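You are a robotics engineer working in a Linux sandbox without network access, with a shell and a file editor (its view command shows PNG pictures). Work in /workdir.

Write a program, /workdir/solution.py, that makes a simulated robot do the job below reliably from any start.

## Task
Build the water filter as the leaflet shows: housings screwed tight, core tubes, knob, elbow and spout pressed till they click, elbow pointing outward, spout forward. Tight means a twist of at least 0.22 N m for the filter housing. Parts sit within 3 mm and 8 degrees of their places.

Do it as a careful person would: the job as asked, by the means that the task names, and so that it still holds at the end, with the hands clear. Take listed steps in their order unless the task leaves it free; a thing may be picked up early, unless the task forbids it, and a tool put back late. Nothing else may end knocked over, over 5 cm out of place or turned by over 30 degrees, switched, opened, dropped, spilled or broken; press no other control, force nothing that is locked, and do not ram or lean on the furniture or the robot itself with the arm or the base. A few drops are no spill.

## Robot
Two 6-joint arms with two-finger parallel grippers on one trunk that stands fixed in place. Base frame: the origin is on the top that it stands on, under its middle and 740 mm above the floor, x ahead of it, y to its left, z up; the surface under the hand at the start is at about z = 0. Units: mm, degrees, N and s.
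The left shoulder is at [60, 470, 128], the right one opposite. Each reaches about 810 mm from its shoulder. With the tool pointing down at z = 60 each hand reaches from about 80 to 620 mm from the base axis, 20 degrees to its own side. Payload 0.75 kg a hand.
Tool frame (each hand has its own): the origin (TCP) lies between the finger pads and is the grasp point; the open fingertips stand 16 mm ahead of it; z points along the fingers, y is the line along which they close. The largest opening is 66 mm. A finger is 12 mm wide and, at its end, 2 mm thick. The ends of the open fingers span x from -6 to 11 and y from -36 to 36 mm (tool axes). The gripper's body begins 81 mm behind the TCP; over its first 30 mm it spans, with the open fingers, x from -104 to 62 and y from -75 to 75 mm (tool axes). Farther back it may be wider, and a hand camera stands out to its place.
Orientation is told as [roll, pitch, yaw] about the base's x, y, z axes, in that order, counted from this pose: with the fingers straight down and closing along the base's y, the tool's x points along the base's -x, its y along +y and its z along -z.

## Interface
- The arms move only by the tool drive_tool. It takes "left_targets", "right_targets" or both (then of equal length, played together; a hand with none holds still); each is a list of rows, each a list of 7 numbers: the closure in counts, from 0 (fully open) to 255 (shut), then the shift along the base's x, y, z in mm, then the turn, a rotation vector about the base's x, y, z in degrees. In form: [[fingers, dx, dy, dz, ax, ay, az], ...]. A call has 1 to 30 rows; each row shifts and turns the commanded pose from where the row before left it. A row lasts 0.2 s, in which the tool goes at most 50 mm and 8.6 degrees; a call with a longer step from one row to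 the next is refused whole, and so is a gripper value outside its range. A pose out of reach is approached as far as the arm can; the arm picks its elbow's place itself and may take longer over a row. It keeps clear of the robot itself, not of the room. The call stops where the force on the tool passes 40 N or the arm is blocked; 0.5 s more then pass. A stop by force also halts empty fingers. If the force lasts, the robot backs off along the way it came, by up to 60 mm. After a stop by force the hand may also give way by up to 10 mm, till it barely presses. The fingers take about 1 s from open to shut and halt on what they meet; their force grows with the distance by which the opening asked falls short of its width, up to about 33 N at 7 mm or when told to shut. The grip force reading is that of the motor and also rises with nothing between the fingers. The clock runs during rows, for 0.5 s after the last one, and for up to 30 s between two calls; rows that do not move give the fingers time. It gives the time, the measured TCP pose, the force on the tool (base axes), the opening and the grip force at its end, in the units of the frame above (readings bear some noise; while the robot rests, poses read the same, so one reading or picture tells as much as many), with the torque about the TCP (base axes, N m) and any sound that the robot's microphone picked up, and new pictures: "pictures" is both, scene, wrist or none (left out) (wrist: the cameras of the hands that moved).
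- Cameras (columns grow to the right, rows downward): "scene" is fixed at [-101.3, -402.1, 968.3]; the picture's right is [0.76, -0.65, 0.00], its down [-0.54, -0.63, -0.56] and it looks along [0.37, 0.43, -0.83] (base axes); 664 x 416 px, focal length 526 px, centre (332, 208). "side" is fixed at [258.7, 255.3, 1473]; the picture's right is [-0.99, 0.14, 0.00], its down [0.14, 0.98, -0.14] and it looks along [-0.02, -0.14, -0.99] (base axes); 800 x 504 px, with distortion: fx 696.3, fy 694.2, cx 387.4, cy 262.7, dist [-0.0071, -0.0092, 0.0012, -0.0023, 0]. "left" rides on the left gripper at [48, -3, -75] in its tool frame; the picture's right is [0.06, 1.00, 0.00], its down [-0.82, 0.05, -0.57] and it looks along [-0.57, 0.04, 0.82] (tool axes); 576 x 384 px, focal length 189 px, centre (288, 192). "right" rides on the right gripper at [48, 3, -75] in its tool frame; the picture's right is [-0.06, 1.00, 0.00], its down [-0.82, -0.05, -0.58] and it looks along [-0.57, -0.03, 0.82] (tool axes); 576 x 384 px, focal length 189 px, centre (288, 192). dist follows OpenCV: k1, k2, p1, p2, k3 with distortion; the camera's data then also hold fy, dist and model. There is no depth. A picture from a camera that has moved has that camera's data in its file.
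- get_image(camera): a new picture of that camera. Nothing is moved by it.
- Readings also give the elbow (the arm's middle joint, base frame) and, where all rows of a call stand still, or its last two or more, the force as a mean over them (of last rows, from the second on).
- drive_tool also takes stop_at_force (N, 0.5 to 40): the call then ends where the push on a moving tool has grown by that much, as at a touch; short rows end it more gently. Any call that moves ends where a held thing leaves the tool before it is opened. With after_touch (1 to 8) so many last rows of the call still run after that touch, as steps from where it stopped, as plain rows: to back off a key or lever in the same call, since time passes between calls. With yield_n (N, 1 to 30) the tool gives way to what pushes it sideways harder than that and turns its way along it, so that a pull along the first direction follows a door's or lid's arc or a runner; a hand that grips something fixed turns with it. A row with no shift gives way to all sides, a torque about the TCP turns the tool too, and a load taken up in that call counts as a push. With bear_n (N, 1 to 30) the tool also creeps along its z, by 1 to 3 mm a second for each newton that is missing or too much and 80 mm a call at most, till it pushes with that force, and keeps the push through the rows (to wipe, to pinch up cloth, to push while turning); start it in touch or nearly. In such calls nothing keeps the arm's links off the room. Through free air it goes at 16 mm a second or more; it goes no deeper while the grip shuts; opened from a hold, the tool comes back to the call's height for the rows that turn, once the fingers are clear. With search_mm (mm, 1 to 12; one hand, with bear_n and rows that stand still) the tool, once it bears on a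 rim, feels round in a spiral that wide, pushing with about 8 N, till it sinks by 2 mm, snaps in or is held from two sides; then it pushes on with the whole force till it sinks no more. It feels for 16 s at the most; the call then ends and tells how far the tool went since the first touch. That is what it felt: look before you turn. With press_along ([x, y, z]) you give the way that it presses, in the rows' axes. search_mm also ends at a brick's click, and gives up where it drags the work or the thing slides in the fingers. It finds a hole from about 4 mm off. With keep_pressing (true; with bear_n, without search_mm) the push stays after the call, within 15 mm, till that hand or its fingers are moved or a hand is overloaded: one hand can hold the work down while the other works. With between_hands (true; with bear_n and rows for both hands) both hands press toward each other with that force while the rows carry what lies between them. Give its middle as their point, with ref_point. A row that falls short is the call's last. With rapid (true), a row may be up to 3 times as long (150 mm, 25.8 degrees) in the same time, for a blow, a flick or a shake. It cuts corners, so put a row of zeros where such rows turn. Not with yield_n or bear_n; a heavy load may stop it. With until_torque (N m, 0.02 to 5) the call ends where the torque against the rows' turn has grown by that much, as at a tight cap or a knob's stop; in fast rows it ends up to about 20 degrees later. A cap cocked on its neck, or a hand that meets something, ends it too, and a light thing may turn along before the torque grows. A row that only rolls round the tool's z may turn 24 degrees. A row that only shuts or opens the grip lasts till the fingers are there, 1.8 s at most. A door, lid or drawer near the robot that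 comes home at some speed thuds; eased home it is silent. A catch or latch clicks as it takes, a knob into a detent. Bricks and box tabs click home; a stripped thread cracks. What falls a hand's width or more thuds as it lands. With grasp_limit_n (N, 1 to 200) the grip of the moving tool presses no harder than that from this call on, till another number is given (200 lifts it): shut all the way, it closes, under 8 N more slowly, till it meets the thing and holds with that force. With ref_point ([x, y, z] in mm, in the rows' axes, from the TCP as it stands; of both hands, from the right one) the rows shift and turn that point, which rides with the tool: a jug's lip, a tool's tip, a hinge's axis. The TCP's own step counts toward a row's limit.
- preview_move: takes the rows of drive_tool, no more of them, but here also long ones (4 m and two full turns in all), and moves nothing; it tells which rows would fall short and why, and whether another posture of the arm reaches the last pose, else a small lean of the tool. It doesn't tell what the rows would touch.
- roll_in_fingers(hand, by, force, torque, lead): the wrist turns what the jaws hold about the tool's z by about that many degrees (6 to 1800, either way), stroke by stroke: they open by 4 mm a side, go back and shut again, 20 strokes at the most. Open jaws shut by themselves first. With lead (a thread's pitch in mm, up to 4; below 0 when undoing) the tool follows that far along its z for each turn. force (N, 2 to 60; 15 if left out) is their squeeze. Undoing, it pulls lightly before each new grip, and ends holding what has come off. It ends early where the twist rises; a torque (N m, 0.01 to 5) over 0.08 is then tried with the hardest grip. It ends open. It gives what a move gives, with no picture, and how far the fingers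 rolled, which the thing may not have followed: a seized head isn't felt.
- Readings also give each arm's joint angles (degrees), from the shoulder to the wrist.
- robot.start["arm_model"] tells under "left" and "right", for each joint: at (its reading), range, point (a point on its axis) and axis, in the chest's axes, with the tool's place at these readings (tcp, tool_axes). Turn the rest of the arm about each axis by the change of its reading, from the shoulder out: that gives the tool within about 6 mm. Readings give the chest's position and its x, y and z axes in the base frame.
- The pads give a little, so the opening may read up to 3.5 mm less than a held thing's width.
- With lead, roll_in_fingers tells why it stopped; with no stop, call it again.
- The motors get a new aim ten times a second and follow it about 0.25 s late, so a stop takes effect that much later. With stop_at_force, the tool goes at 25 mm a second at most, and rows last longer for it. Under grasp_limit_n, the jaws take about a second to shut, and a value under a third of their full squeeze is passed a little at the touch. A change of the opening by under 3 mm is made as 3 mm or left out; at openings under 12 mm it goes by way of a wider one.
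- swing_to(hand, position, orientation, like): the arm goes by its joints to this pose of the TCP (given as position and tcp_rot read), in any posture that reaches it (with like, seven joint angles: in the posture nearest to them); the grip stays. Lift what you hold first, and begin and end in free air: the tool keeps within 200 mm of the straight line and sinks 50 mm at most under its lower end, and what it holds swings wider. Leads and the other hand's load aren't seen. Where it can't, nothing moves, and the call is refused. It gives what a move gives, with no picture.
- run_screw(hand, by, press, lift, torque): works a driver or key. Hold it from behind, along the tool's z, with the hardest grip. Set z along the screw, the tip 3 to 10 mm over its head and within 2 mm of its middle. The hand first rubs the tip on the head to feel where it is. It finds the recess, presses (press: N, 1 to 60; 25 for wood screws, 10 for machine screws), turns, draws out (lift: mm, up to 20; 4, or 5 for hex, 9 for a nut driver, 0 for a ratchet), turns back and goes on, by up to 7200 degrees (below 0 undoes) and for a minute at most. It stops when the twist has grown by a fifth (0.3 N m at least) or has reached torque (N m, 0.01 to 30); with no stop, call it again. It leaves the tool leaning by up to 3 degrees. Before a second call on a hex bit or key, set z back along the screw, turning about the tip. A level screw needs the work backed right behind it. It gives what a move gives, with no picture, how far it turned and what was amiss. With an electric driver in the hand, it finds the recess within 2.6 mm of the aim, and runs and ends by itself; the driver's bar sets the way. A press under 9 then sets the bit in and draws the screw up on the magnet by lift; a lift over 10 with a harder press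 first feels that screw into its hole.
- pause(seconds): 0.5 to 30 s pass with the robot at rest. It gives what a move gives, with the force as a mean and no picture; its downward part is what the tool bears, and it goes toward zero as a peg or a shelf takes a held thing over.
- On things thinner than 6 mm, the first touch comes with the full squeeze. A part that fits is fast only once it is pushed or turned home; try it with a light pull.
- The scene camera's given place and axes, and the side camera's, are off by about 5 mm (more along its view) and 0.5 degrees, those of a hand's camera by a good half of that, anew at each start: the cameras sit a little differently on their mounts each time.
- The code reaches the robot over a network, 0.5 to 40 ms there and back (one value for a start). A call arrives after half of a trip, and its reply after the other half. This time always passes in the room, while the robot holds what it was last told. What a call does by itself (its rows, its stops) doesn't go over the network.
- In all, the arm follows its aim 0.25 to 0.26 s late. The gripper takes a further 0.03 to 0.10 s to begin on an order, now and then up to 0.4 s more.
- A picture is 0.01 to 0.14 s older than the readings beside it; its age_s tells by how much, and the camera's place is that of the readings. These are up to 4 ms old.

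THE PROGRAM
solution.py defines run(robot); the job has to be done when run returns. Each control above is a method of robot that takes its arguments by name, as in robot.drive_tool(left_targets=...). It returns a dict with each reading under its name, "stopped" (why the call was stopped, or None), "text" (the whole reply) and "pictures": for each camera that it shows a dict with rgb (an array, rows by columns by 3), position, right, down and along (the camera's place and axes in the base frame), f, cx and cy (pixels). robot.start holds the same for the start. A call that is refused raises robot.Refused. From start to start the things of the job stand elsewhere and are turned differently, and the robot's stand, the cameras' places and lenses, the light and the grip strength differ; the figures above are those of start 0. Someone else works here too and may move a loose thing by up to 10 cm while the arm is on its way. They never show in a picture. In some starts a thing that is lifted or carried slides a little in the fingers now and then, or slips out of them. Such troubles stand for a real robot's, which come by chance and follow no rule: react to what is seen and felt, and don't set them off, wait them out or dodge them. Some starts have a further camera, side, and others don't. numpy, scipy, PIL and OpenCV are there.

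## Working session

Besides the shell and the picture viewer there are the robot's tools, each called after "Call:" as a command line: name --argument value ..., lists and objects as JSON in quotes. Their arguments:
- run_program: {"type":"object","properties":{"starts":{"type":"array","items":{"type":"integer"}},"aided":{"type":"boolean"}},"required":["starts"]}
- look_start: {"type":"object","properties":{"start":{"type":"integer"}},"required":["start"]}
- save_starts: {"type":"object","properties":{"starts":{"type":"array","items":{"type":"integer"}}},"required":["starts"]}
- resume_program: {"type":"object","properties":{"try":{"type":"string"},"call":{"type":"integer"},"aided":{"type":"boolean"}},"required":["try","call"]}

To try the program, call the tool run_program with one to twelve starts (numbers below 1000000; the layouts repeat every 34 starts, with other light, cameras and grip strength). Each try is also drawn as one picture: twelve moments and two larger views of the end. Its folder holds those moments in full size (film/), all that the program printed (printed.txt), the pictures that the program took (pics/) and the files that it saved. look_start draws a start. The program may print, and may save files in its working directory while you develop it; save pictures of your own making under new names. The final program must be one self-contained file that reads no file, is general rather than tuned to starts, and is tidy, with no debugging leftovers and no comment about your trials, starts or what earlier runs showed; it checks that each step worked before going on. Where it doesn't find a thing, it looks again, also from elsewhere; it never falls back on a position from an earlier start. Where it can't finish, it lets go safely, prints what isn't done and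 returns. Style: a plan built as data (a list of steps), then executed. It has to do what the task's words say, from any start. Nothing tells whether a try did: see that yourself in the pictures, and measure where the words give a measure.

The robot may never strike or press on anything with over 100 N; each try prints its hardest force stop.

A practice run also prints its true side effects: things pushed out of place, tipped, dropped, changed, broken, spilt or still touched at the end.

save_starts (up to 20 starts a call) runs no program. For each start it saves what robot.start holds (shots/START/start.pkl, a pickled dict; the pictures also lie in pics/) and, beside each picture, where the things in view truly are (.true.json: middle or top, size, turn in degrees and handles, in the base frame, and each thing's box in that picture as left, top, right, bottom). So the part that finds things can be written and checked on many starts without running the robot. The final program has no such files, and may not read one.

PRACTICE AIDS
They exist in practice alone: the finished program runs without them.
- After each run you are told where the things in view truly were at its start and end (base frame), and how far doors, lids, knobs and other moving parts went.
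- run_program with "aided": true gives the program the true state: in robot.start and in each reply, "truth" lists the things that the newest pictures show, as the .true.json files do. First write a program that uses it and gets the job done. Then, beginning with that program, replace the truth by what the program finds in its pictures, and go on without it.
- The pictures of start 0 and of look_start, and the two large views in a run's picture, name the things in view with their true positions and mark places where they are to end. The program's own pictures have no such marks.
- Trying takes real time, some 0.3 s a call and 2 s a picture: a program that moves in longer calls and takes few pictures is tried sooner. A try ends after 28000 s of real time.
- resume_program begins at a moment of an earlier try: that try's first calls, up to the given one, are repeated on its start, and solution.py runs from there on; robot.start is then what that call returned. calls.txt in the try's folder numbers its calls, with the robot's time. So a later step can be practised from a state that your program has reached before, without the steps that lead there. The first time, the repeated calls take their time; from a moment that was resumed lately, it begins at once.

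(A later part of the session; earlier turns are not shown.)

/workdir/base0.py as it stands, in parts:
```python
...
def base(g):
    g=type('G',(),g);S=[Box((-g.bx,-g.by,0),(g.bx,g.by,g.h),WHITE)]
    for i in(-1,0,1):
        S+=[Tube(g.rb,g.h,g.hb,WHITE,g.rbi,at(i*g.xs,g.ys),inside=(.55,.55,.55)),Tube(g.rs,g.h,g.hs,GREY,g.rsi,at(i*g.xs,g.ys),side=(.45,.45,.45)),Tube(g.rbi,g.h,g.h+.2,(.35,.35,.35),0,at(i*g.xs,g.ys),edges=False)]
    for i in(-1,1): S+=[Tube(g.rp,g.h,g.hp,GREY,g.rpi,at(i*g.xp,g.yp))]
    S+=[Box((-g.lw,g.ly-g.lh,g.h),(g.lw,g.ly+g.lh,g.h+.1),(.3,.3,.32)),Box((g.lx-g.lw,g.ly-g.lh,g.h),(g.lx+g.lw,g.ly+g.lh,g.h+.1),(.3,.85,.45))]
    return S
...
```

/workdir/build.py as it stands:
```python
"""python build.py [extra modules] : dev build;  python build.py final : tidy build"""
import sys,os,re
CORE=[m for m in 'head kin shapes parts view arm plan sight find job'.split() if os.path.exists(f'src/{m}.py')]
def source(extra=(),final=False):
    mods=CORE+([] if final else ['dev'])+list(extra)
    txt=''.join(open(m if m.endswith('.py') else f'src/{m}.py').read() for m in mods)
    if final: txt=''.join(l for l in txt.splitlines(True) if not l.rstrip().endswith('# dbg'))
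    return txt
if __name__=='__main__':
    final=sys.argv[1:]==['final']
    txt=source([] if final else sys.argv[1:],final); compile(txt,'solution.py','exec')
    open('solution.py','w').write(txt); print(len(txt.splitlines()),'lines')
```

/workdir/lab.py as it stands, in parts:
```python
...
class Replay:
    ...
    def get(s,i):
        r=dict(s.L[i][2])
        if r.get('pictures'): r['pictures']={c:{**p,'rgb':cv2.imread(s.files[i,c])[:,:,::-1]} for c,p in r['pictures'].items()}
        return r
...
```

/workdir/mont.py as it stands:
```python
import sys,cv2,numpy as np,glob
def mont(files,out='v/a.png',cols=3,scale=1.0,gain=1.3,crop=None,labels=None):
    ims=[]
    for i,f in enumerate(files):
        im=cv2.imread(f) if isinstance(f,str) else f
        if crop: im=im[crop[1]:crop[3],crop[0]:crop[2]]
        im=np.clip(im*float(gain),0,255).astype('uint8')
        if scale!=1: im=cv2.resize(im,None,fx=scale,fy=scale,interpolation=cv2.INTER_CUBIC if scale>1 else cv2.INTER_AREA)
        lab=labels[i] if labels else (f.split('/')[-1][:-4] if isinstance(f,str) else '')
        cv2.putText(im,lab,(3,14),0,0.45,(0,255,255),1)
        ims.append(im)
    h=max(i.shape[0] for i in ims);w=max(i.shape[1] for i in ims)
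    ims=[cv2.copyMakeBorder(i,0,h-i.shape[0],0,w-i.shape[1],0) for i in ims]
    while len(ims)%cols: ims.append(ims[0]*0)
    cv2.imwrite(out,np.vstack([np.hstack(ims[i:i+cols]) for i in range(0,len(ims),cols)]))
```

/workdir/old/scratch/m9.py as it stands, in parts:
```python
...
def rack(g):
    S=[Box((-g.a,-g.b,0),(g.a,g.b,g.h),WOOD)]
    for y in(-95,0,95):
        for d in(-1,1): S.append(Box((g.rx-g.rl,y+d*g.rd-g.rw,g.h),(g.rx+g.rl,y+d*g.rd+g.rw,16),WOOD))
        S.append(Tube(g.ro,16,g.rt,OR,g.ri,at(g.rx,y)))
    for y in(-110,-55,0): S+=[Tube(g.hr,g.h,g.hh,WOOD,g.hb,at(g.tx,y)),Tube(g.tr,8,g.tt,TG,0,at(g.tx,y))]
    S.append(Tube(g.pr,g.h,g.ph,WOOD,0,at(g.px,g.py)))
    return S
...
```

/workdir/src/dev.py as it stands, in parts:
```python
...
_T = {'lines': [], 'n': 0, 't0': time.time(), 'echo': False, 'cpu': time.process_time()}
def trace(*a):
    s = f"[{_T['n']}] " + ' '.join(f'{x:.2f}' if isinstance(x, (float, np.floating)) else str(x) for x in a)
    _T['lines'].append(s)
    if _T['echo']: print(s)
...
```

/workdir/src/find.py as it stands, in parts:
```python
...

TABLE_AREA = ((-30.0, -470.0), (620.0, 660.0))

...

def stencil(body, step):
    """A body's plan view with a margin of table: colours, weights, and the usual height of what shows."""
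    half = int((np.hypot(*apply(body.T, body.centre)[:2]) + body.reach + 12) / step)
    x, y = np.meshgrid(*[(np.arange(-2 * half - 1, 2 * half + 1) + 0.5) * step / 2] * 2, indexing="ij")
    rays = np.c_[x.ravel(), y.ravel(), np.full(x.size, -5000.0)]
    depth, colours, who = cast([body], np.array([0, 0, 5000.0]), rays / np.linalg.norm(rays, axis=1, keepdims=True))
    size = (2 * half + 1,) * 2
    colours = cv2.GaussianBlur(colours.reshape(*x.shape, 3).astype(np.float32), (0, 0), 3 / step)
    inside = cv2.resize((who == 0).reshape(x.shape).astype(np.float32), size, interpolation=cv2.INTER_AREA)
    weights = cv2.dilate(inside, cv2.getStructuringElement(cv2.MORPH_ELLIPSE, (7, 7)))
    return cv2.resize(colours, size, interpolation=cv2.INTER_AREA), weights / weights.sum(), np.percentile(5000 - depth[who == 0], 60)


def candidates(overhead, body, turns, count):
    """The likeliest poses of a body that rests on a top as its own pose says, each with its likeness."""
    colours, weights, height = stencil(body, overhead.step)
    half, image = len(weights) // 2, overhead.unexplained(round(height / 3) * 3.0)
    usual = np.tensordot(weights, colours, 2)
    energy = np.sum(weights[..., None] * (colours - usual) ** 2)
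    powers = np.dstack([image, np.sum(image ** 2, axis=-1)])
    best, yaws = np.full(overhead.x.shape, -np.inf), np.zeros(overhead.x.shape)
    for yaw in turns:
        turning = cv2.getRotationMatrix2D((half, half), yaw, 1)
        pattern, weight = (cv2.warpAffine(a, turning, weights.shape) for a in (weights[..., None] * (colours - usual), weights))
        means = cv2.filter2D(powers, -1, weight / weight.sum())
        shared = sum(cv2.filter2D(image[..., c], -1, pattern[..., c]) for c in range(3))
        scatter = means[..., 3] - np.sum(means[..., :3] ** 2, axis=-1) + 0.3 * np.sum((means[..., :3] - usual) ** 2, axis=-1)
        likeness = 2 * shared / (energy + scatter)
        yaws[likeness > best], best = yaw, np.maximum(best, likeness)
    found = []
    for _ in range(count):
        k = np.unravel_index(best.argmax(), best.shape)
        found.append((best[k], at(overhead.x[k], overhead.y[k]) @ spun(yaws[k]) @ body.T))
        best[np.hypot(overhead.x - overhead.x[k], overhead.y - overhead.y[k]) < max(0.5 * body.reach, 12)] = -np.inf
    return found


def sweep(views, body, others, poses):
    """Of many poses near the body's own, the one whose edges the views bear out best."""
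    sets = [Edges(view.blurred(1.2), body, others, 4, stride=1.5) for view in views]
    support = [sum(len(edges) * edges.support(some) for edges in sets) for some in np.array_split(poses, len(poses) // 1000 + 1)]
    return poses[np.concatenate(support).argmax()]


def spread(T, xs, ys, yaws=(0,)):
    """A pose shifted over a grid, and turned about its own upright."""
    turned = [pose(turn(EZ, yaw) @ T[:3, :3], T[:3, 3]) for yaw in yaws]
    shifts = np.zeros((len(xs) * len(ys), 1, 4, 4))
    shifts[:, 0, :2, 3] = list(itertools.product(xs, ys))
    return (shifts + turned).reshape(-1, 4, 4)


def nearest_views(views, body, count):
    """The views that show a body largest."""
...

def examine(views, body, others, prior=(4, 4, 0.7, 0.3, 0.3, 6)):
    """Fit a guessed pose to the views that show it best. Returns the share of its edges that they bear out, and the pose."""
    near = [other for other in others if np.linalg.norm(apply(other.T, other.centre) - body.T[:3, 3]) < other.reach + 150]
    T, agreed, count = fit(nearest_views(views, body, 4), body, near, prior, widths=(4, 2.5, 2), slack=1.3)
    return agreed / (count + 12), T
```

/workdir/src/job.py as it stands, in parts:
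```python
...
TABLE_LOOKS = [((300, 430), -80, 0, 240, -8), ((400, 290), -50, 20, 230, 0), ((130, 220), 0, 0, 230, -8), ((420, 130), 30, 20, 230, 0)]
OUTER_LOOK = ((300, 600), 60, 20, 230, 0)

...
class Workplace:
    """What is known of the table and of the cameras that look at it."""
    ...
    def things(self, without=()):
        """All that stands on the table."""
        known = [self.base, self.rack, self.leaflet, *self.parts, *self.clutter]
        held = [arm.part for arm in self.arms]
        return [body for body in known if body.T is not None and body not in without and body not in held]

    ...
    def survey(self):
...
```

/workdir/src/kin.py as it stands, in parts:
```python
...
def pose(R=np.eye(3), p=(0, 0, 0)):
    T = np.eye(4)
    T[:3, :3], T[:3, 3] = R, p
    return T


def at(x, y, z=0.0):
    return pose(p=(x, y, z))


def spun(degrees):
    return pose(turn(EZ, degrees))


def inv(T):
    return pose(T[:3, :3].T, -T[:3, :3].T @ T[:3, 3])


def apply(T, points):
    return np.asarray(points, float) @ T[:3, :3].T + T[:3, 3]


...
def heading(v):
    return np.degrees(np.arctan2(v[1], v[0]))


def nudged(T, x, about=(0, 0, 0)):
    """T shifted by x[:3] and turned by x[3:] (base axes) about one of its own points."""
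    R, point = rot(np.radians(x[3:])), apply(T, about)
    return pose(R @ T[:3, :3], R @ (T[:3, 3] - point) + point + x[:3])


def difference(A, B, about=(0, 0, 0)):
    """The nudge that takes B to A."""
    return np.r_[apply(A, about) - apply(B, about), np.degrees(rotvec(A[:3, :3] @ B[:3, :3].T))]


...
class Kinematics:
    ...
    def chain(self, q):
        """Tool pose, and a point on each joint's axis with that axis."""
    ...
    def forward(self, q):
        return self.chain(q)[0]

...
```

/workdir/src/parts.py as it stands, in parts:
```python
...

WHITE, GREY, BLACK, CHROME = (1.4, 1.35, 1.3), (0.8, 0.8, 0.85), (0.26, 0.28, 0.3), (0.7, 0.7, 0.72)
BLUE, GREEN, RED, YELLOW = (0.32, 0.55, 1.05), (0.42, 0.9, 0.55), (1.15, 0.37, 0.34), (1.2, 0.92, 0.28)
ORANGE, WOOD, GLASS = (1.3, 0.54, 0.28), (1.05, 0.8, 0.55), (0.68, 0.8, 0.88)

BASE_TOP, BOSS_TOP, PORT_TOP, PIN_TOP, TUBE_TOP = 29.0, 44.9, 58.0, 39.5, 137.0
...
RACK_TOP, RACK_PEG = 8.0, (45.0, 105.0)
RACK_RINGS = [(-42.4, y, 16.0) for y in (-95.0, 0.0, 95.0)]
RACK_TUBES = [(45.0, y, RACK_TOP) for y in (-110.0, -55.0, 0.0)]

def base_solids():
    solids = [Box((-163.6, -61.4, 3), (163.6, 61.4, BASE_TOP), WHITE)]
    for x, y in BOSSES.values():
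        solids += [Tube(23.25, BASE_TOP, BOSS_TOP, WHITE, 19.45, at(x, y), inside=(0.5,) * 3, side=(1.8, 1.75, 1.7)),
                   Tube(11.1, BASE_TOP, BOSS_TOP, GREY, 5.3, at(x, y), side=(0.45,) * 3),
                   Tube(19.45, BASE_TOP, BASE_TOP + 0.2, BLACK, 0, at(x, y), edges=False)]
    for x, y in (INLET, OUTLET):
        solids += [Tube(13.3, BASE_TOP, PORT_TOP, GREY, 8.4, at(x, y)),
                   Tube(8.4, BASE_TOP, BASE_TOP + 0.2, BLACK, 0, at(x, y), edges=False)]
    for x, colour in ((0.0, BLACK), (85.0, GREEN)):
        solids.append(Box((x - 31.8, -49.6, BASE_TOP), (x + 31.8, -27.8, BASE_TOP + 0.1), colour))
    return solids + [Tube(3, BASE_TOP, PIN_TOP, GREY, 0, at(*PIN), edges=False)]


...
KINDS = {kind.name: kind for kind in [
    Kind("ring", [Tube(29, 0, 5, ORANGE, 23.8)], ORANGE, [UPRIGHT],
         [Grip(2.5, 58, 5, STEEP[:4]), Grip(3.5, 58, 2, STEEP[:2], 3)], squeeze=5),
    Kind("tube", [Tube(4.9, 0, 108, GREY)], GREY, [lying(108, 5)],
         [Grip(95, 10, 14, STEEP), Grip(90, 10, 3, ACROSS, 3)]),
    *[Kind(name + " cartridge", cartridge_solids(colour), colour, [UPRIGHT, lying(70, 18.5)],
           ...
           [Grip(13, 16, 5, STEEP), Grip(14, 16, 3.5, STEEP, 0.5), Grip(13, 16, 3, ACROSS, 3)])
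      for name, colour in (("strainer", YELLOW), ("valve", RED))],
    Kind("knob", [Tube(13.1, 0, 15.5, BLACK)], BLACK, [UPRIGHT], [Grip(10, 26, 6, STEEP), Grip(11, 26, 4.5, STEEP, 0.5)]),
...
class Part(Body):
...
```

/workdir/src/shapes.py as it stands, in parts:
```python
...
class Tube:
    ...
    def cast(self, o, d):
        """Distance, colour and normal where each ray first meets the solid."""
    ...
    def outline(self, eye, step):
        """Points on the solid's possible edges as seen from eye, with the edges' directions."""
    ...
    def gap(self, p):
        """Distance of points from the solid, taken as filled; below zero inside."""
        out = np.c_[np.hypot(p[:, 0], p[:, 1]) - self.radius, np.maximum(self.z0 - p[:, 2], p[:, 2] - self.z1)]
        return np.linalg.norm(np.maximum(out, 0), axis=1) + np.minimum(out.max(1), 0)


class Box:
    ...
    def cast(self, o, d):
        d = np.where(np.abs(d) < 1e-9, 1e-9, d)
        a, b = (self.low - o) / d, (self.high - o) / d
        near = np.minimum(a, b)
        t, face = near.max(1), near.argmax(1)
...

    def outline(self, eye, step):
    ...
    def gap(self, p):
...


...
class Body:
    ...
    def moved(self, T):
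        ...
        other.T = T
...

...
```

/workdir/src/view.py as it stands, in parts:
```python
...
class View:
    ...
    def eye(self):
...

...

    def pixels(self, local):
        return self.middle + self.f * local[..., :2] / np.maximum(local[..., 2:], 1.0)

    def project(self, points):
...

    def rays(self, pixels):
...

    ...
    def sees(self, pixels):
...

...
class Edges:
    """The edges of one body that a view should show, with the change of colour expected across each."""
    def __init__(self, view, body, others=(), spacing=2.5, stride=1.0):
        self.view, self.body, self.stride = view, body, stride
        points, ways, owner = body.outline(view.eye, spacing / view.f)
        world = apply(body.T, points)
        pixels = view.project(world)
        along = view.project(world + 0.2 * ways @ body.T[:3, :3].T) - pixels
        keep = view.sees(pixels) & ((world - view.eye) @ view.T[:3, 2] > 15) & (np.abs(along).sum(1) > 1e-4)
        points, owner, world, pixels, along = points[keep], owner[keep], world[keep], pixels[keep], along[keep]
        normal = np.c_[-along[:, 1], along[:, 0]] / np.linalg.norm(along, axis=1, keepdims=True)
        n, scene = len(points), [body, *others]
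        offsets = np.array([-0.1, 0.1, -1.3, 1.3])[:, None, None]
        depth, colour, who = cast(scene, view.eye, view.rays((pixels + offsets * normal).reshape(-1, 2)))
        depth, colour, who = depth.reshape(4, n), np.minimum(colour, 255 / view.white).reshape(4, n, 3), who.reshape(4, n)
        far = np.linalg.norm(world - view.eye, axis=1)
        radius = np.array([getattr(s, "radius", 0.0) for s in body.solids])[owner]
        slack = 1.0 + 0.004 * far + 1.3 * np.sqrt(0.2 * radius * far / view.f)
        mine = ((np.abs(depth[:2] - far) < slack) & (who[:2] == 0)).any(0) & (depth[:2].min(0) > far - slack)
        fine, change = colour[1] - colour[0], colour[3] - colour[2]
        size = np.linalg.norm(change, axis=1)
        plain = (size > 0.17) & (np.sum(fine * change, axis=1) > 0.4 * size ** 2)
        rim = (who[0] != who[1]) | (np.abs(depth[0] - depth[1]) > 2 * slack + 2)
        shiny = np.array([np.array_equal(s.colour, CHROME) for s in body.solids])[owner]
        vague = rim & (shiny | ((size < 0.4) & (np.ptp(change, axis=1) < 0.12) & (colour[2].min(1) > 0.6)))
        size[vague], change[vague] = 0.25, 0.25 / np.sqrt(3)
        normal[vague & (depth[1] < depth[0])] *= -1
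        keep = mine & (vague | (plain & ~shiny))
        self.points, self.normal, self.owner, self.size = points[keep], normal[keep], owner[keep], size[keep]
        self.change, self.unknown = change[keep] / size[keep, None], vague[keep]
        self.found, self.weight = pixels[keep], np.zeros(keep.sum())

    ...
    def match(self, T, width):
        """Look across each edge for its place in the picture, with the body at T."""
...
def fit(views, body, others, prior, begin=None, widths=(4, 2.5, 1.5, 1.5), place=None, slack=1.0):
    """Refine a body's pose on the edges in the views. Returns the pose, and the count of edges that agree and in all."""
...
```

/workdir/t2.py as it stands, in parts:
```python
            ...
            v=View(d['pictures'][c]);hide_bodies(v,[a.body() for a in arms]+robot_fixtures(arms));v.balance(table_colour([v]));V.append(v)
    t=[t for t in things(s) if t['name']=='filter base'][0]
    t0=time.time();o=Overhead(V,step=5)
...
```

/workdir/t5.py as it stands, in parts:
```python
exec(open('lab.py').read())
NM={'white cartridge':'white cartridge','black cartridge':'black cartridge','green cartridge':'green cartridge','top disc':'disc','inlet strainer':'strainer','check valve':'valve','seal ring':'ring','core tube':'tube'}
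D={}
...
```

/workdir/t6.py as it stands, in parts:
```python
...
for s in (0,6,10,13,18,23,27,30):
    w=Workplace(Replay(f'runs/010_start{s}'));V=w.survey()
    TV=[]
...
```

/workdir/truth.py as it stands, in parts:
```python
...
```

View /workdir/v/a.png

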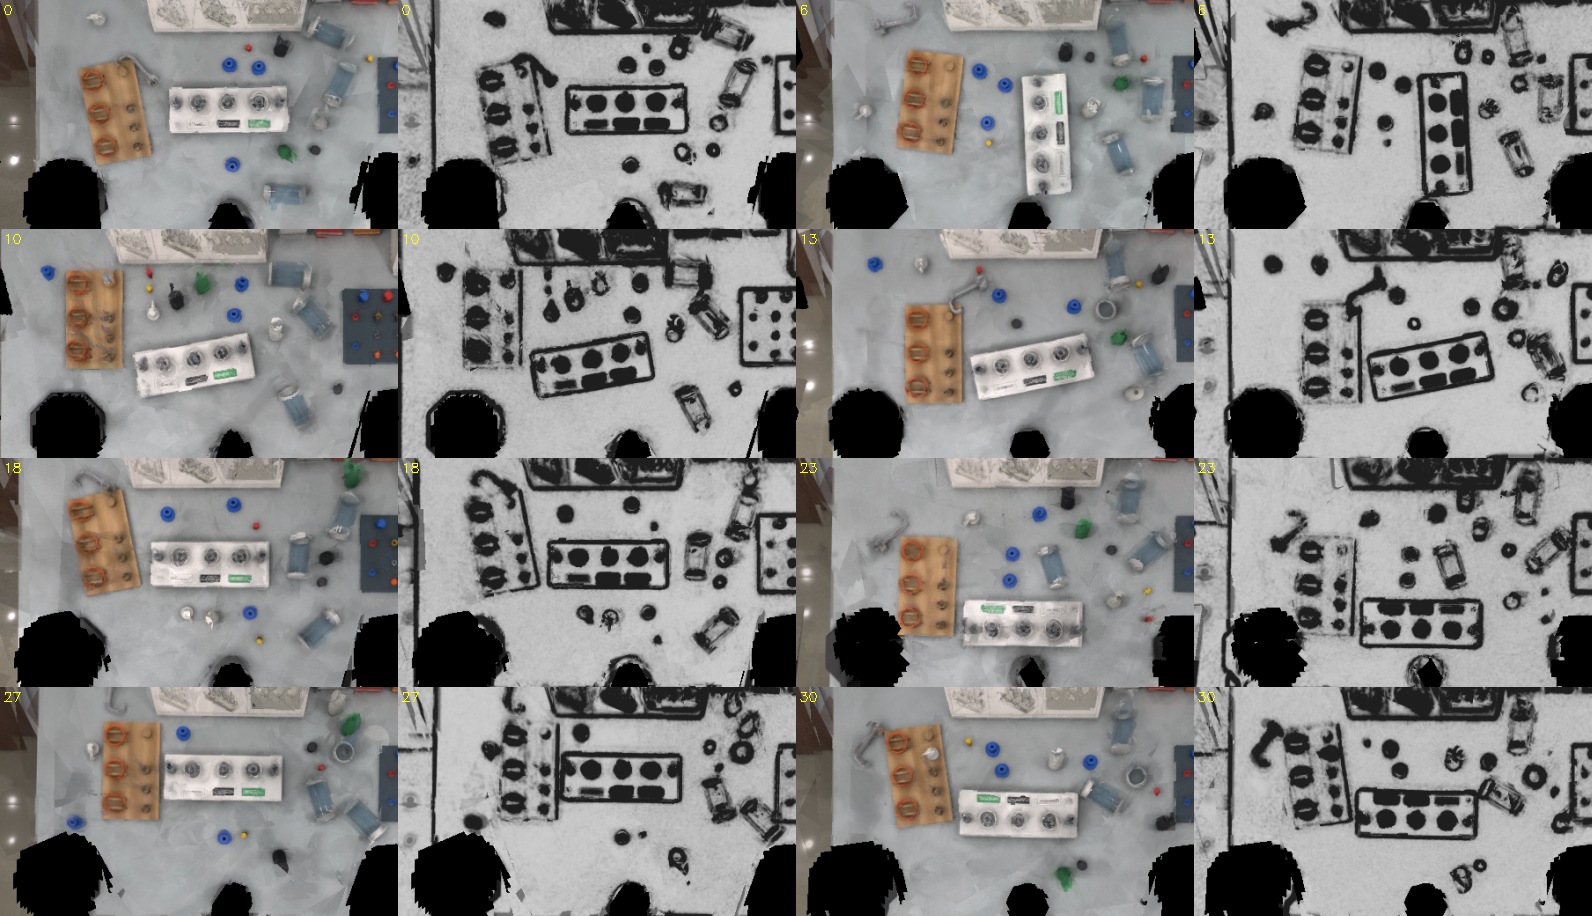

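```bash
cd /workdir; python - <<'E'
s=open('src/find.py').read()
i=s.index('TABLE_AREA');j=s.index('def stencil')
s=s[:i]+'''TABLE_AREA = ((-30.0, -470.0), (720.0, 660.0))
ALL_TURNS = range(0, 360, 12)


def tinged(colours):
    """Colours with their hue stressed over their brightness."""
    return 2.2 * colours - 1.2 * colours.mean(-1, keepdims=True)


class Overhead:
    """Plan views of an area, made from several views; at each height the things that end there show sharply."""

    def __init__(self, views, area=TABLE_AREA, step=2.5):
        self.views, self.step, self.layers, self.known = views, step, {}, []
        self.x, self.y = np.meshgrid(*(np.arange(a, b, step) for a, b in zip(*area)), indexing="ij")

    def layer(self, z):
        """Colour and smoothness of the plane at a height, and where it is seen at all."""
        if z not in self.layers:
            points = np.stack([self.x, self.y, z + 0 * self.x], -1).astype(np.float32)
            values, coarseness = [], []
            for view in self.views:
                local = (points - view.eye.astype(np.float32)) @ view.T[:3, :3].astype(np.float32)
                pixels = view.pixels(local)
                grain = np.einsum("ijk,ijk->ij", local, local) / view.f / max(view.eye[2] - z, 1)
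                values.append(cv2.remap(view.textured(), pixels.astype(np.float32), None, cv2.INTER_LINEAR))
                coarseness.append(np.where(view.sees(pixels) & (local[..., 2] > 20) & (grain < 6), grain, np.inf))
            best = np.argsort(coarseness, axis=0)[:5]
            seen = np.isfinite(np.take_along_axis(np.array(coarseness), best, 0))
            ranked = np.sort(np.where(seen[..., None], np.take_along_axis(np.array(values), best[..., None], 0), np.inf), axis=0)
            count = seen.sum(0)[None, ..., None]
            middle = (np.take_along_axis(ranked, np.maximum(count - 1, 0) // 2, 0) + np.take_along_axis(ranked, count // 2, 0))[0] / 2
            self.layers[z] = np.where(count[0] > 0, middle, 1).astype(np.float32), count[0, ..., 0] > 0
        return self.layers[z]

    def under(self, body, margin):
        """Where a body stands, or within a margin of it."""
        covered = np.zeros(self.x.shape, np.uint8)
        for solid in body.solids:
            corners = apply(body.T @ solid.frame, solid.outline(np.zeros(3), 6.0)[0])
            if corners[:, 2].min() < 60:
                cells = np.rint((corners[:, :2] - (self.x[0, 0], self.y[0, 0])) / self.step).astype(np.int32)
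                cv2.fillConvexPoly(covered, cv2.convexHull(cells[:, ::-1].copy()), 1)
        size = 2 * int(margin / self.step) + 1
        return cv2.dilate(covered, cv2.getStructuringElement(cv2.MORPH_ELLIPSE, (size, size))) > 0

    def explain(self, bodies):
        """From now on, take what looks like these bodies in their places for bare table."""
        self.known += [(self.under(body, 6), body.name) for body in bodies]

    def unexplained(self, z):
        image = self.layer(z)[0].copy()
        hue = image[..., :3] / np.maximum(image[..., :3].mean(-1, keepdims=True), 0.05)
        for covered, name in self.known:
            if name == "rack":
                covered = covered & (np.linalg.norm(hue - np.divide(WOOD, np.mean(WOOD)), axis=-1) < 0.27)
            elif name == "base":
                covered = covered & (np.ptp(hue, axis=-1) < 0.6)
            image[covered] = 1
        return image


'''+s[j:]
s=s.replace('''    half, image = len(weights) // 2, overhead.unexplained(round(height / 3) * 3.0)
''','''    half, image = len(weights) // 2, overhead.unexplained(min(HEIGHTS, key=lambda z: abs(z - height)))
    if is_shiny(body.solids[0]):
        image, colours = image[..., 3:], np.maximum(3 * cv2.GaussianBlur(colours, (0, 0), 0.8)[..., :1] - 2, 0.7)
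    else:
        image, colours = tinged(image[..., :3]), tinged(colours)
''')
s=s.replace('''        pattern, weight = (cv2.warpAffine(a, turning, weights.shape) for a in (weights[..., None] * (colours - usual), weights))
        means = cv2.filter2D(powers, -1, weight / weight.sum())
        shared = sum(cv2.filter2D(image[..., c], -1, pattern[..., c]) for c in range(3))
        scatter = means[..., 3] - np.sum(means[..., :3] ** 2, axis=-1) + 0.3 * np.sum((means[..., :3] - usual) ** 2, axis=-1)
''','''        pattern = cv2.warpAffine(np.dstack([weights[..., None] * (colours - usual), weights]), turning, weights.shape)
        means = cv2.filter2D(powers, -1, pattern[..., -1] / pattern[..., -1].sum())
        shared = sum(cv2.filter2D(image[..., c], -1, pattern[..., c]) for c in range(len(usual)))
        scatter = means[..., -1] + np.sum(0.3 * (means[..., :-1] - usual) ** 2 - means[..., :-1] ** 2, axis=-1)
''')
s=s.replace("ALL_TURNS = range(0, 360, 12)","ALL_TURNS, HEIGHTS = range(0, 360, 12), (6.0, 16.0, 29.0, 48.0, 70.0, 116.0)")
i=s.index('def examine')
s=s[:i]+'''def hue_miss(views, body, others):
    """How far the hue that the views show on a body is from its own."""
    misses = []
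    for view in views:
        middle = apply(body.T, body.centre)
        steps = np.linspace(-1, 1, 15) * view.f * body.reach / np.linalg.norm(middle - view.eye)
        pixels = view.project(middle) + np.array(list(itertools.product(steps, steps)))
        pixels = pixels[view.sees(pixels)]
        _, expected, who = cast([body, *others], view.eye, view.rays(pixels))
        seen, expected = view.colours(pixels[who == 0]) + 0.15, expected[who == 0] + 0.15
        misses += list(np.linalg.norm(seen / seen.mean(1, keepdims=True) - expected / expected.mean(1, keepdims=True), axis=1))
    return np.median(misses) if misses else 1.0


def examine(views, body, others, prior=(4, 4, 0.7, 0.3, 0.3, 6), widths=(4, 2.5, 2)):
    """Fit a guessed pose to the views that show it best. Returns how well they bear it out (0 to 1), and the pose."""
    views = nearest_views(views, body, 4)
    T, agreed, count = fit(views, body, others, prior, widths=widths, slack=1.3)
    return agreed / (count + 12) * np.clip(2 - hue_miss(views, body.moved(T), others) / 0.25, 0, 1), T
'''
open('src/find.py','w').write(s)

s=open('src/view.py').read()
s=s.replace("shiny = np.array([np.array_equal(s.colour, CHROME) for s in body.solids])[owner]","shiny = np.array([is_shiny(solid) for solid in body.solids])[owner]")
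s=s.replace('''    def pixels(self, local):''','''    def textured(self):
        """The picture with a fourth channel, which is 1 where it is smooth and 0.7 where it is not."""
        grey = self.image.mean(-1)
        broad = cv2.GaussianBlur(grey, (0, 0), 2.5)
        detail = np.abs(cv2.GaussianBlur(grey, (0, 0), 0.7) - broad) / np.maximum(broad, 0.5)
        return np.dstack([self.image, 1 - np.minimum(6 * cv2.GaussianBlur(detail, (0, 0), 1.5), 0.3)])

    def pixels(self, local):''')
open('src/view.py','w').write(s)

s=open('src/parts.py').read()
s=s.replace('''def base_solids():''','''def is_shiny(solid):
    return np.array_equal(solid.colour, CHROME)


def base_solids():''')
s=s.replace("WHITE, GREY, BLACK, CHROME = (1.4, 1.35, 1.3), (0.8, 0.8, 0.85), (0.26, 0.28, 0.3)","WHITE, GREY, BLACK, CHROME = (1.44, 1.4, 1.36), (0.84, 0.84, 0.87), (0.3, 0.3, 0.32)")
s=s.replace("(0.42, 0.9, 0.55), (1.15, 0.37, 0.34), (1.2, 0.92, 0.28)","(0.45, 0.9, 0.57), (1.15, 0.39, 0.36), (1.3, 1.02, 0.34)")
s=s.replace("(1.3, 0.54, 0.28), (1.05, 0.8, 0.55), (0.68, 0.8, 0.88)","(1.28, 0.58, 0.32), (1.05, 0.8, 0.55), (0.7, 0.81, 0.88)")
open('src/parts.py','w').write(s)

s=open('src/job.py').read()
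s+='''
    def find_furniture(self, views):
        """Find the rack and the leaflet."""
        overhead = Overhead(views, step=5)
        overhead.explain([self.base])
        guesses = candidates(overhead, self.rack.moved(np.eye(4)), range(0, 180, 5), 2)
        tried = [examine(views, self.rack.moved(T @ spun(half)), [self.base], (8, 8, 0.5, 0.2, 0.2, 3), (7, 4, 2.5, 2))
                 for _, T in guesses for half in (0, 180)]
        score, self.rack.T = max(tried, key=lambda found: found[0])
        guess = self.leaflet.moved(at(545, 80))
        poses = spread(guess.T, range(-90, 91, 6), range(-300, 301, 8), range(-10, 11, 5))
        guess.T = sweep(views[:2] + nearest_views(views[2:], guess, 3), guess, [], poses)
        self.leaflet.T = examine(views, guess, [], (8, 8, 0.5, 0.2, 0.5, 3))[1]
        trace("rack", score, self.rack.T[:3, 3], heading(self.rack.T[:3, 0]), "leaflet", self.leaflet.T[:3, 3])  # dbg

    def level(self, point):
        """Height of the top that lies under a point."""
        for body, top in ((self.base, BASE_TOP), (self.rack, RACK_TOP)):
            if body.solids[0].gap(apply(inv(body.T), [(point[0], point[1], top - 3)]))[0] < 0:
                return top
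        return 0.0

    def racked(self, kind):
        """Where the rack holds parts of a kind."""
        if kind.name == "spout":
            return [self.rack.T @ at(*RACK_PEG, RACK_TOP) @ spun(yaw) for yaw in range(0, 360, 20)]
        return [self.rack.T @ at(*place) for place in {"ring": RACK_RINGS, "tube": RACK_TUBES}.get(kind.name, [])]

    def resting(self, overhead, kind, rest, count):
        """Where parts of a kind seem to rest in some way."""
        turns = [0] if kind.round and abs(rest[2, 2]) > 0.9 else ALL_TURNS
        part = Part(kind, rest)
        return [at(0, 0, self.level(apply(T, part.centre))) @ T for likeness, T in candidates(overhead, part, turns, count) if likeness > 0.25]

    def discover(self, overhead, kind, wanted):
        """Add up to so many parts of a kind, from those that the views show and that are not yet known."""
        prior = (6, 6, 4, 5, 5, 8) if kind.name == "spout" else (4, 4, 0.7, 0.3, 0.3, 8)
        tried, found = [], []
        for rest in [None] + kind.rests:
            guesses = self.racked(kind) if rest is None else self.resting(overhead, kind, rest, wanted + 3)
            for guess in guesses:
                if sum(score > 0.68 for score, _ in found) < wanted:
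                    tried.append(examine(overhead.views, Part(kind, guess), self.things(), prior))
                    found = []
                    for score, T in sorted(tried, key=lambda option: -option[0]):
                        middle = apply(T, [Part(kind).centre])
                        rivals = [part for part in self.parts if part in self.things()] + [Part(kind, other) for _, other in found]
                        if score > 0.4 and all(rival.gap(middle)[0] > 3 for rival in rivals):
                            found.append((score, T))
            if sum(score > 0.68 for score, _ in found) >= wanted or (len(found) >= wanted and len(kind.rests) == 1):
                break
        trace("discover", kind.name, [(round(float(a), 2), *apply(T, Part(kind).centre).round().astype(int).tolist()) for a, T in found], np.array([a for a, _ in tried]))  # dbg
        parts = [Part(kind, T) for _, T in found[:wanted]]
        self.parts += parts
        overhead.explain(parts)
        return parts

    def find_parts(self, views, needed):
        overhead = Overhead(views)
        overhead.explain(self.things() + self.fixtures)
        for name in SEARCH_ORDER:
            self.discover(overhead, KINDS[name], needed.count(name))
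'''
s=s.replace("OUTER_LOOK = (","""SEARCH_ORDER = ("ring", "tube", "housing", "green cartridge", "black cartridge", "white cartridge",
                "disc", "valve", "strainer", "knob", "elbow", "spout")
OUTER_LOOK = (""")
open('src/job.py','w').write(s)
E
cat > t4.py <<'E'
exec(open('lab.py').read())
NEED=['ring','tube','disc','housing']*3+['green cartridge','black cartridge','white cartridge','valve','strainer','knob','elbow','spout']
for s in map(int,sys.argv[1:]):
    w=Workplace(Replay(f'runs/010_start{s}'));V=w.survey();t0=time.time();_T['lines']=[]
    w.find_furniture(V);w.find_parts(V,NEED)
    print('=====',s,round(time.time()-t0));print('\n'.join(l[5:].replace('discover ','')[:190] for l in _T['lines']))
    pickle.dump(([(p.name,p.T) for p in w.parts],w.base.T,w.rack.T,w.leaflet.T),open(f'v/found{s}.pkl','wb'))
E
python t4.py 0 10 > /tmp/a & python t4.py 18 27 > /tmp/b; wait; cat /tmp/a /tmp/b
```

```text
===== 0 12
rack 0.78 [300.9  332.66   1.16] -79.34 leaflet [532.69   7.82   0.87]
ring [(0.74, 293, 374, 20), (0.73, 200, 356, 19), (0.7, 386, 392, 21)] [0.73 0.74 0.7 ]
tube [(0.85, 201, 268, 62), (0.84, 255, 279, 63), (0.69, 310, 289, 63)] [0.85 0.84 0.69]
housing [(0.79, 515, -274, 27), (0.78, 71, -153, 29), (0.74, 378, -307, 29)] [0.79 0.74 0.78]
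green cartridge [(0.8, 187, -150, 34)] [0.8]
black cartridge [(0.88, 476, -138, 35)] [0.88]
white cartridge [(0.87, 268, -252, 35)] [0.87]
disc [(0.93, 147, -2, 7), (0.88, 437, 6, 7), (0.86, 429, -77, 6)] [0.86 0.88 0.93]
valve [(0.85, 483, -47, 9)] [0.85]
strainer [(0.78, 451, -392, 9)] [0.78]
knob [(0.86, 192, -238, 9)] [0.86]
elbow [(0.62, 564, 383, 16)] [0.06 0.   0.62 0.  ]
spout [(0.68, 435, 290, 15)] [0.21 0.18 0.18 0.17 0.19 0.18 0.18 0.16 0.14 0.12 0.11 0.14 0.14 0.14 0.15 0.14 0.16 0.18 0.28 0.68 0.31 0.22 0.34 0.36 0.31 0.2  0.33 0.2  0.14 0.14]
===== 10 18
rack 0.69 [362.49 392.35   0.93] -89.80 leaflet [529.57 117.52  -1.95]
ring [(0.6, 267, 433, 20), (0.54, 457, 434, 20), (0.5, 362, 433, 20)] [0.6  0.5  0.54]
tube [(0.65, 252, 344, 63), (0.55, 307, 345, 63), (0.47, 363, 345, 63)] [0.65 0.55 0.47]
housing [(0.63, 475, -160, 28), (0.57, 360, -228, 28), (0.57, 109, -181, 29)] [0.57 0.63 0.57 0.11 0.12 0.12 0.22 0.17 0.05 0.04 0.09 0.04]
green cartridge [(0.64, 454, 83, 36)] [0.64 0.32 0.14 0.04 0.12 0.06 0.1  0.05]
black cartridge [(0.86, 408, 156, 35)] [0.86]
white cartridge [(0.66, 319, -125, 34)] [0.66 0.18 0.33 0.   0.   0.   0.2  0.  ]
disc [(0.91, 375, -7, 7), (0.78, 468, -31, 7), (0.74, 499, 526, 7)] [0.91 0.74 0.78]
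valve [(0.58, 495, 235, 9)] [0.58 0.   0.13 0.11 0.45 0.   0.07 0.12]
strainer [(0.66, 449, 234, 9)] [0.66 0.08 0.31 0.05 0.53 0.06 0.23 0.07]
knob [(0.64, 162, -301, 7)] [0.64 0.1  0.15 0.12]
elbow [(0.75, 382, 223, 16)] [0.75]
spout [(0.55, 485, 344, 95), (0.52, 485, 349, 97), (0.47, 483, 338, 98), (0.47, 467, 328, 96), (0.46, 480, 333, 98), (0.45, 461, 329, 96), (0.45, 624, 614, 87), (0.44, 484, 353, 96), (0.44, 
===== 18 14
rack 0.77 [378.44 363.89   1.5 ] -78.64 leaflet [538.52  75.26  -0.28]
ring [(0.65, 463, 424, 22), (0.64, 369, 406, 21), (0.63, 277, 387, 20)] [0.63 0.64 0.65]
tube [(0.84, 279, 299, 63), (0.78, 332, 309, 63), (0.76, 386, 320, 64)] [0.84 0.78 0.76]
housing [(0.69, 332, -185, 28), (0.67, 450, -319, 28), (0.67, 132, -240, 29)] [0.67 0.69 0.67 0.1  0.16 0.16 0.22 0.13 0.04 0.14 0.12 0.03]
green cartridge [(0.62, 554, -342, 36)] [0.12 0.   0.62 0.01 0.14 0.06 0.07 0.03]
black cartridge [(0.82, 334, -269, 35)] [0.82]
white cartridge [(0.74, 165, 56, 34)] [0.74]
disc [(0.88, 462, 183, 8), (0.87, 178, -52, 6), (0.87, 489, -6, 8)] [0.87 0.88 0.87]
valve [(0.84, 427, -69, 9)] [0.84]
strainer [(0.76, 99, -78, 9)] [0.76]
knob [(0.81, 266, -257, 8)] [0.81]
elbow [(0.77, 174, 125, 15)] [0.21 0.77]
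spout [] [0.22 0.2  0.19 0.19 0.21 0.21 0.22 0.21 0.18 0.2  0.2  0.21 0.19 0.11 0.19 0.14 0.22 0.25 0.22 0.36 0.22 0.32 0.3  0.3  0.27 0.29 0.11 0.17 0.12 0.  ]
===== 27 12
rack 0.74 [382.17 287.83  -0.08] -91.04 leaflet [540.32   8.68  -0.06]
ring [(0.7, 478, 328, 18), (0.64, 289, 332, 18), (0.62, 383, 330, 18)] [0.64 0.62 0.7 ]
tube [(0.84, 271, 244, 62), (0.8, 381, 242, 62), (0.77, 327, 243, 62)] [0.84 0.77 0.8 ]
housing [(0.72, 298, -247, 28), (0.63, 243, -374, 27), (0.56, 432, -319, 58)] [0.63 0.72 0.05 0.05 0.06 0.09 0.56 0.16 0.12 0.07 0.01 0.  ]
green cartridge [(0.77, 503, -334, 33)] [0.77]
black cartridge [(0.87, 135, -134, 35)] [0.87]
white cartridge [(0.81, 562, -294, 34)] [0.81]
disc [(0.89, 492, 139, 6), (0.88, 189, 22, 6), (0.84, 235, 450, 6)] [0.89 0.88 0.84]
valve [(0.86, 390, -254, 8)] [0.86]
strainer [(0.83, 198, -34, 9)] [0.83]
knob [(0.86, 449, -228, 7)] [0.11 0.03 0.86]
elbow [(0.72, 438, 395, 16)] [0.12 0.09 0.72]
spout [] [0.13 0.13 0.12 0.09 0.1  0.12 0.17 0.13 0.1  0.09 0.13 0.11 0.1  0.09 0.06 0.09 0.14 0.16 0.32 0.2  0.23 0.14 0.17 0.2  0.26 0.17 0.12 0.25 0.   0.24]
```

```bash
cd /workdir; cat > t7.py <<'E'
exec(open('lab.py').read())
from scipy.optimize import least_squares
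D={}
if not os.path.exists('v/sight.pkl'):
    c0=calibrate
    def calibrate(arms,base,S):
        D[s]=([(a.kin,a.mount) for a in arms],[(arms.index(a),q,T) for a,q,T in S]);return c0(arms,base,S)
    for s in (0,6,10,13,18,23,27,30):
        w=Workplace(Replay(f'runs/010_start{s}'));V=w.survey()
    pickle.dump(D,open('v/sight.pkl','wb'))
D=pickle.load(open('v/sight.pkl','rb'))
def gravity(K,q):
    T,P,A=K.chain(q)
    m=[(0.8,(P[1]+P[2])/2,2),(0.45,P[2]+(P[3]-P[2])*.4,3),(0.4,P[2]+(P[3]-P[2])*.85,4),(0.15,P[3]+T[:3,2]*40,5),(0.5,T[:3,3]-T[:3,2]*110-T[:3,0]*15,6)]
    return np.array([sum(np.cross(p-P[j],[0,0,-9.81*w])@A[j] for w,p,l in m if l>j) for j in range(6)])/1000
for name,pg,pm,ps in(('off',1e-3,1e-3,1e-3),('mount',1e-3,1,1e-3),('g',1,1e-3,1e-3),('g+m',1,1,1e-3),('sg',1e-3,1e-3,1),('all',1,1,1)):
  R=[];E=[];X=[]
  for s,(A,S) in D.items():
    t=[t for t in things(s) if t['name']=='filter base'][0];B=at(*t['centre'][:2])@spun(t['yaw']);g=[gravity(A[i][0],q) for i,q,T in S]
    def res(x,raw=0):
        P=nudged(B,np.r_[x[:2],0,0,0,x[2]]);y=x[3:].reshape(2,4,6)
        r=np.array([difference(A[i][0].forward(q+y[i,0]+y[i,1]*gg+y[i,3]*np.tanh(gg/.02))@nudged(A[i][1],y[i,2])@T,P,(0,0,29)) for (i,q,T),gg in zip(S,g)])
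        return r if raw else np.r_[(r/[.5,.5,.5,.2,.2,.1]).ravel(),x/np.r_[30,30,5,np.tile(np.r_[2,.8,.8,4,2.5,4,pg*np.r_[.1,.3,.3,2,2,2],pm*np.r_[1,1,1,.3,.3,.3],[ps*.5]*6],2)]]
    x=least_squares(res,np.zeros(51),loss='soft_l1').x;R.append(res(x,1));E.append(x[:3]);X.append(x[3:].reshape(2,4,6))
  R=np.array(R);E=np.array(E);X=np.array(X).reshape(-1,4,6);print(name,R.reshape(-1,6).std(0),'base err',E[:,0].round(0),E.mean(0),E.std(0))
  if name=='all': print(X.mean(0),X.std(0),sep='\n')
E
python t7.py
```

```text
off [0.44 0.49 0.5  0.24 0.36 0.09] base err [-3.  1. -9.  0.  1.  6.  4.  0.] [-0.04 -0.09 -0.13] [4.4  1.44 0.53]
mount [0.3  0.32 0.46 0.18 0.29 0.07] base err [ -4.   1. -10.  -0.   0.   6.   4.  -2.] [-0.59 -0.12 -0.1 ] [4.62 1.37 0.56]
g [0.41 0.35 0.42 0.22 0.35 0.09] base err [-3. -0. -9. -1.  1.  5.  5.  3.] [ 0.13  0.26 -0.11] [4.22 1.66 0.52]
g+m [0.31 0.26 0.4  0.17 0.28 0.06] base err [-3. -0. -9. -1. -0.  5.  5.  1.] [-0.35  0.22 -0.09] [4.21 1.41 0.53]
sg [0.42 0.45 0.5  0.23 0.36 0.09] base err [-3.  1. -9. -0.  1.  6.  4.  1.] [-0.   -0.06 -0.12] [4.29 1.53 0.53]
all [0.28 0.23 0.4  0.17 0.27 0.06] base err [-3. -1. -9. -1. -0.  5.  5.  1.] [-0.35  0.11 -0.1 ] [4.27 1.59 0.52]
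[[-0.07  0.04  0.04  0.18  0.34 -0.94]
 [-0.   -0.02 -0.02 -0.38 -0.51 -0.01]
 [ 0.39  0.25 -0.02  0.08 -0.11 -0.02]
 [ 0.    0.01  0.01  0.01  0.01 -0.03]]
[[1.3  0.41 0.14 2.65 1.58 3.09]
 [0.   0.04 0.07 0.63 0.45 0.01]
 [0.3  0.5  0.42 0.18 0.08 0.03]
 [0.   0.14 0.05 0.08 0.05 0.04]]
```

```bash
cd /workdir; cat >> lab.py <<'E'
def zoom(v,p,r_mm,bodies=(),others=(),size=260,gain=140):
    p=np.array(p,float);uv=v.project(p);r=v.f/max(apply(inv(v.T),p)[2],20)*r_mm;k=size/2/r
    im=np.clip(cv2.warpAffine(v.image[:,:,::-1]*(0.6+.4*v.usable[...,None]).astype('f4'),np.array([[k,0,size/2-uv[0]*k],[0,k,size/2-uv[1]*k]]),(size,size),flags=cv2.INTER_CUBIC)*gain,0,255).astype('uint8')
    for b in bodies:
        e=Edges(v,b,[o for o in list(bodies)+list(others) if o is not b])
        if not len(e): continue
        e.match(b.T,1.5);ok=(e.weight>.2)&(abs(e.misses(b.T))<1.2)
        for q,o in zip((v.project(apply(b.T,e.points))-uv)*k+size/2,ok): cv2.circle(im,(int(q[0]*8),int(q[1]*8)),7,(0,255,0) if o else (0,0,255),-1,cv2.LINE_AA,3)
    return im
E
cat > t8.py <<'E'
exec(open('lab.py').read())
NEED=['ring','tube','disc','housing']*3+['green cartridge','black cartridge','white cartridge','valve','strainer','knob','elbow']
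ims=[];lab=[]
for s in map(int,sys.argv[1:]):
    w=Workplace(Replay(f'runs/010_start{s}'));V=w.survey();w.find_furniture(V);w.find_parts(V,NEED)
    o=Overhead(V);o.explain(w.things()+w.fixtures);k=KINDS['spout'];R=[]
    for r in k.rests[:2]:
        for L,T in candidates(o,Part(k,r),ALL_TURNS,3):
            sc,T2=examine(V,Part(k,T),w.things(),(6,6,4,5,5,8),(7,5,4,2.5,2));R.append((sc,L,T,T2))
    print(s,[(round(a,2),round(float(L),2),*T[:2,3].astype(int).tolist()) for a,L,T,_ in R])
    sc,L,T,T2=max(R,key=lambda r:r[0]+r[1]);b=Part(k,T2)
    for v in nearest_views(V,b,3): ims+=[zoom(v,apply(T2,(15,0,60)),85,[b],w.things())];lab+=[f'{s} {sc:.2f}']
pickle.dump((ims,lab),open(f'/tmp/i{sys.argv[1]}.pkl','wb'))
E
python t8.py 0 6 13 18 > /tmp/a & python t8.py 23 27 30 10 > /tmp/b; wait; cat /tmp/a /tmp/b; python -c "
from mont import *;import pickle
a,b=pickle.load(open('/tmp/i0.pkl','rb')),pickle.load(open('/tmp/i23.pkl','rb'));mont(a[0]+b[0],labels=a[1]+b[1],cols=6,gain=1)"
```

```text
0 [(np.float64(0.26), 0.51, 248, -407), (np.float64(0.68), 0.51, 378, 220), (np.float64(0.32), 0.47, 355, -417), (np.float64(0.34), 0.47, 340, -415), (np.float64(0.36), 0.46, 446, -410), (np.float64(0.37), 0.45, 248, -524)]
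6 [(np.float64(0.32), 0.52, 248, -407), (np.float64(0.45), 0.49, 528, 419), (np.float64(0.27), 0.46, 570, 644), (np.float64(0.34), 0.52, 345, -412), (np.float64(0.3), 0.47, 451, -410), (np.float64(0.31), 0.47, 537, 560)]
13 [(np.float64(0.26), 0.54, 355, -422), (np.float64(0.64), 0.54, 461, 115), (np.float64(0.24), 0.47, 248, -407), (np.float64(0.27), 0.52, 342, -415), (np.float64(0.28), 0.46, 451, -407), (np.float64(0.16), 0.42, 631, 626)]
18 [(np.float64(0.22), 0.52, 243, -367), (np.float64(0.45), 0.49, 527, 327), (np.float64(0.22), 0.45, 437, -362), (np.float64(0.27), 0.49, 282, 605), (np.float64(0.32), 0.47, 449, -407), (np.float64(0.29), 0.46, 243, -482)]
23 [(np.float64(0.26), 0.57, 243, -410), (np.float64(0.4), 0.52, 347, -412), (np.float64(0.42), 0.49, 367, 437), (np.float64(0.3), 0.5, 243, -524), (np.float64(0.24), 0.44, 475, 557), (np.float64(0.0), 0.44, 40, 657)]
27 [(np.float64(0.34), 0.53, 666, 326), (np.float64(0.19), 0.49, 325, 552), (np.float64(0.2), 0.47, 177, 557), (np.float64(0.17), 0.51, 552, 552), (np.float64(0.21), 0.44, 431, 669), (np.float64(0.29), 0.43, 595, 550)]
30 [(np.float64(0.61), 0.5, 511, 427), (np.float64(0.27), 0.48, 322, 555), (np.float64(0.25), 0.47, 458, -524), (np.float64(0.21), 0.52, 444, -410), (np.float64(0.28), 0.46, 337, -415), (np.float64(0.01), 0.44, 725, 242)]
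10 [(np.float64(0.25), 0.5, 350, -315), (np.float64(0.25), 0.47, 243, -412), (np.float64(0.26), 0.46, 439, -429), (np.float64(0.3), 0.48, 332, -312), (np.float64(0.23), 0.47, 243, -432), (np.float64(0.23), 0.46, 243, -524)]
```

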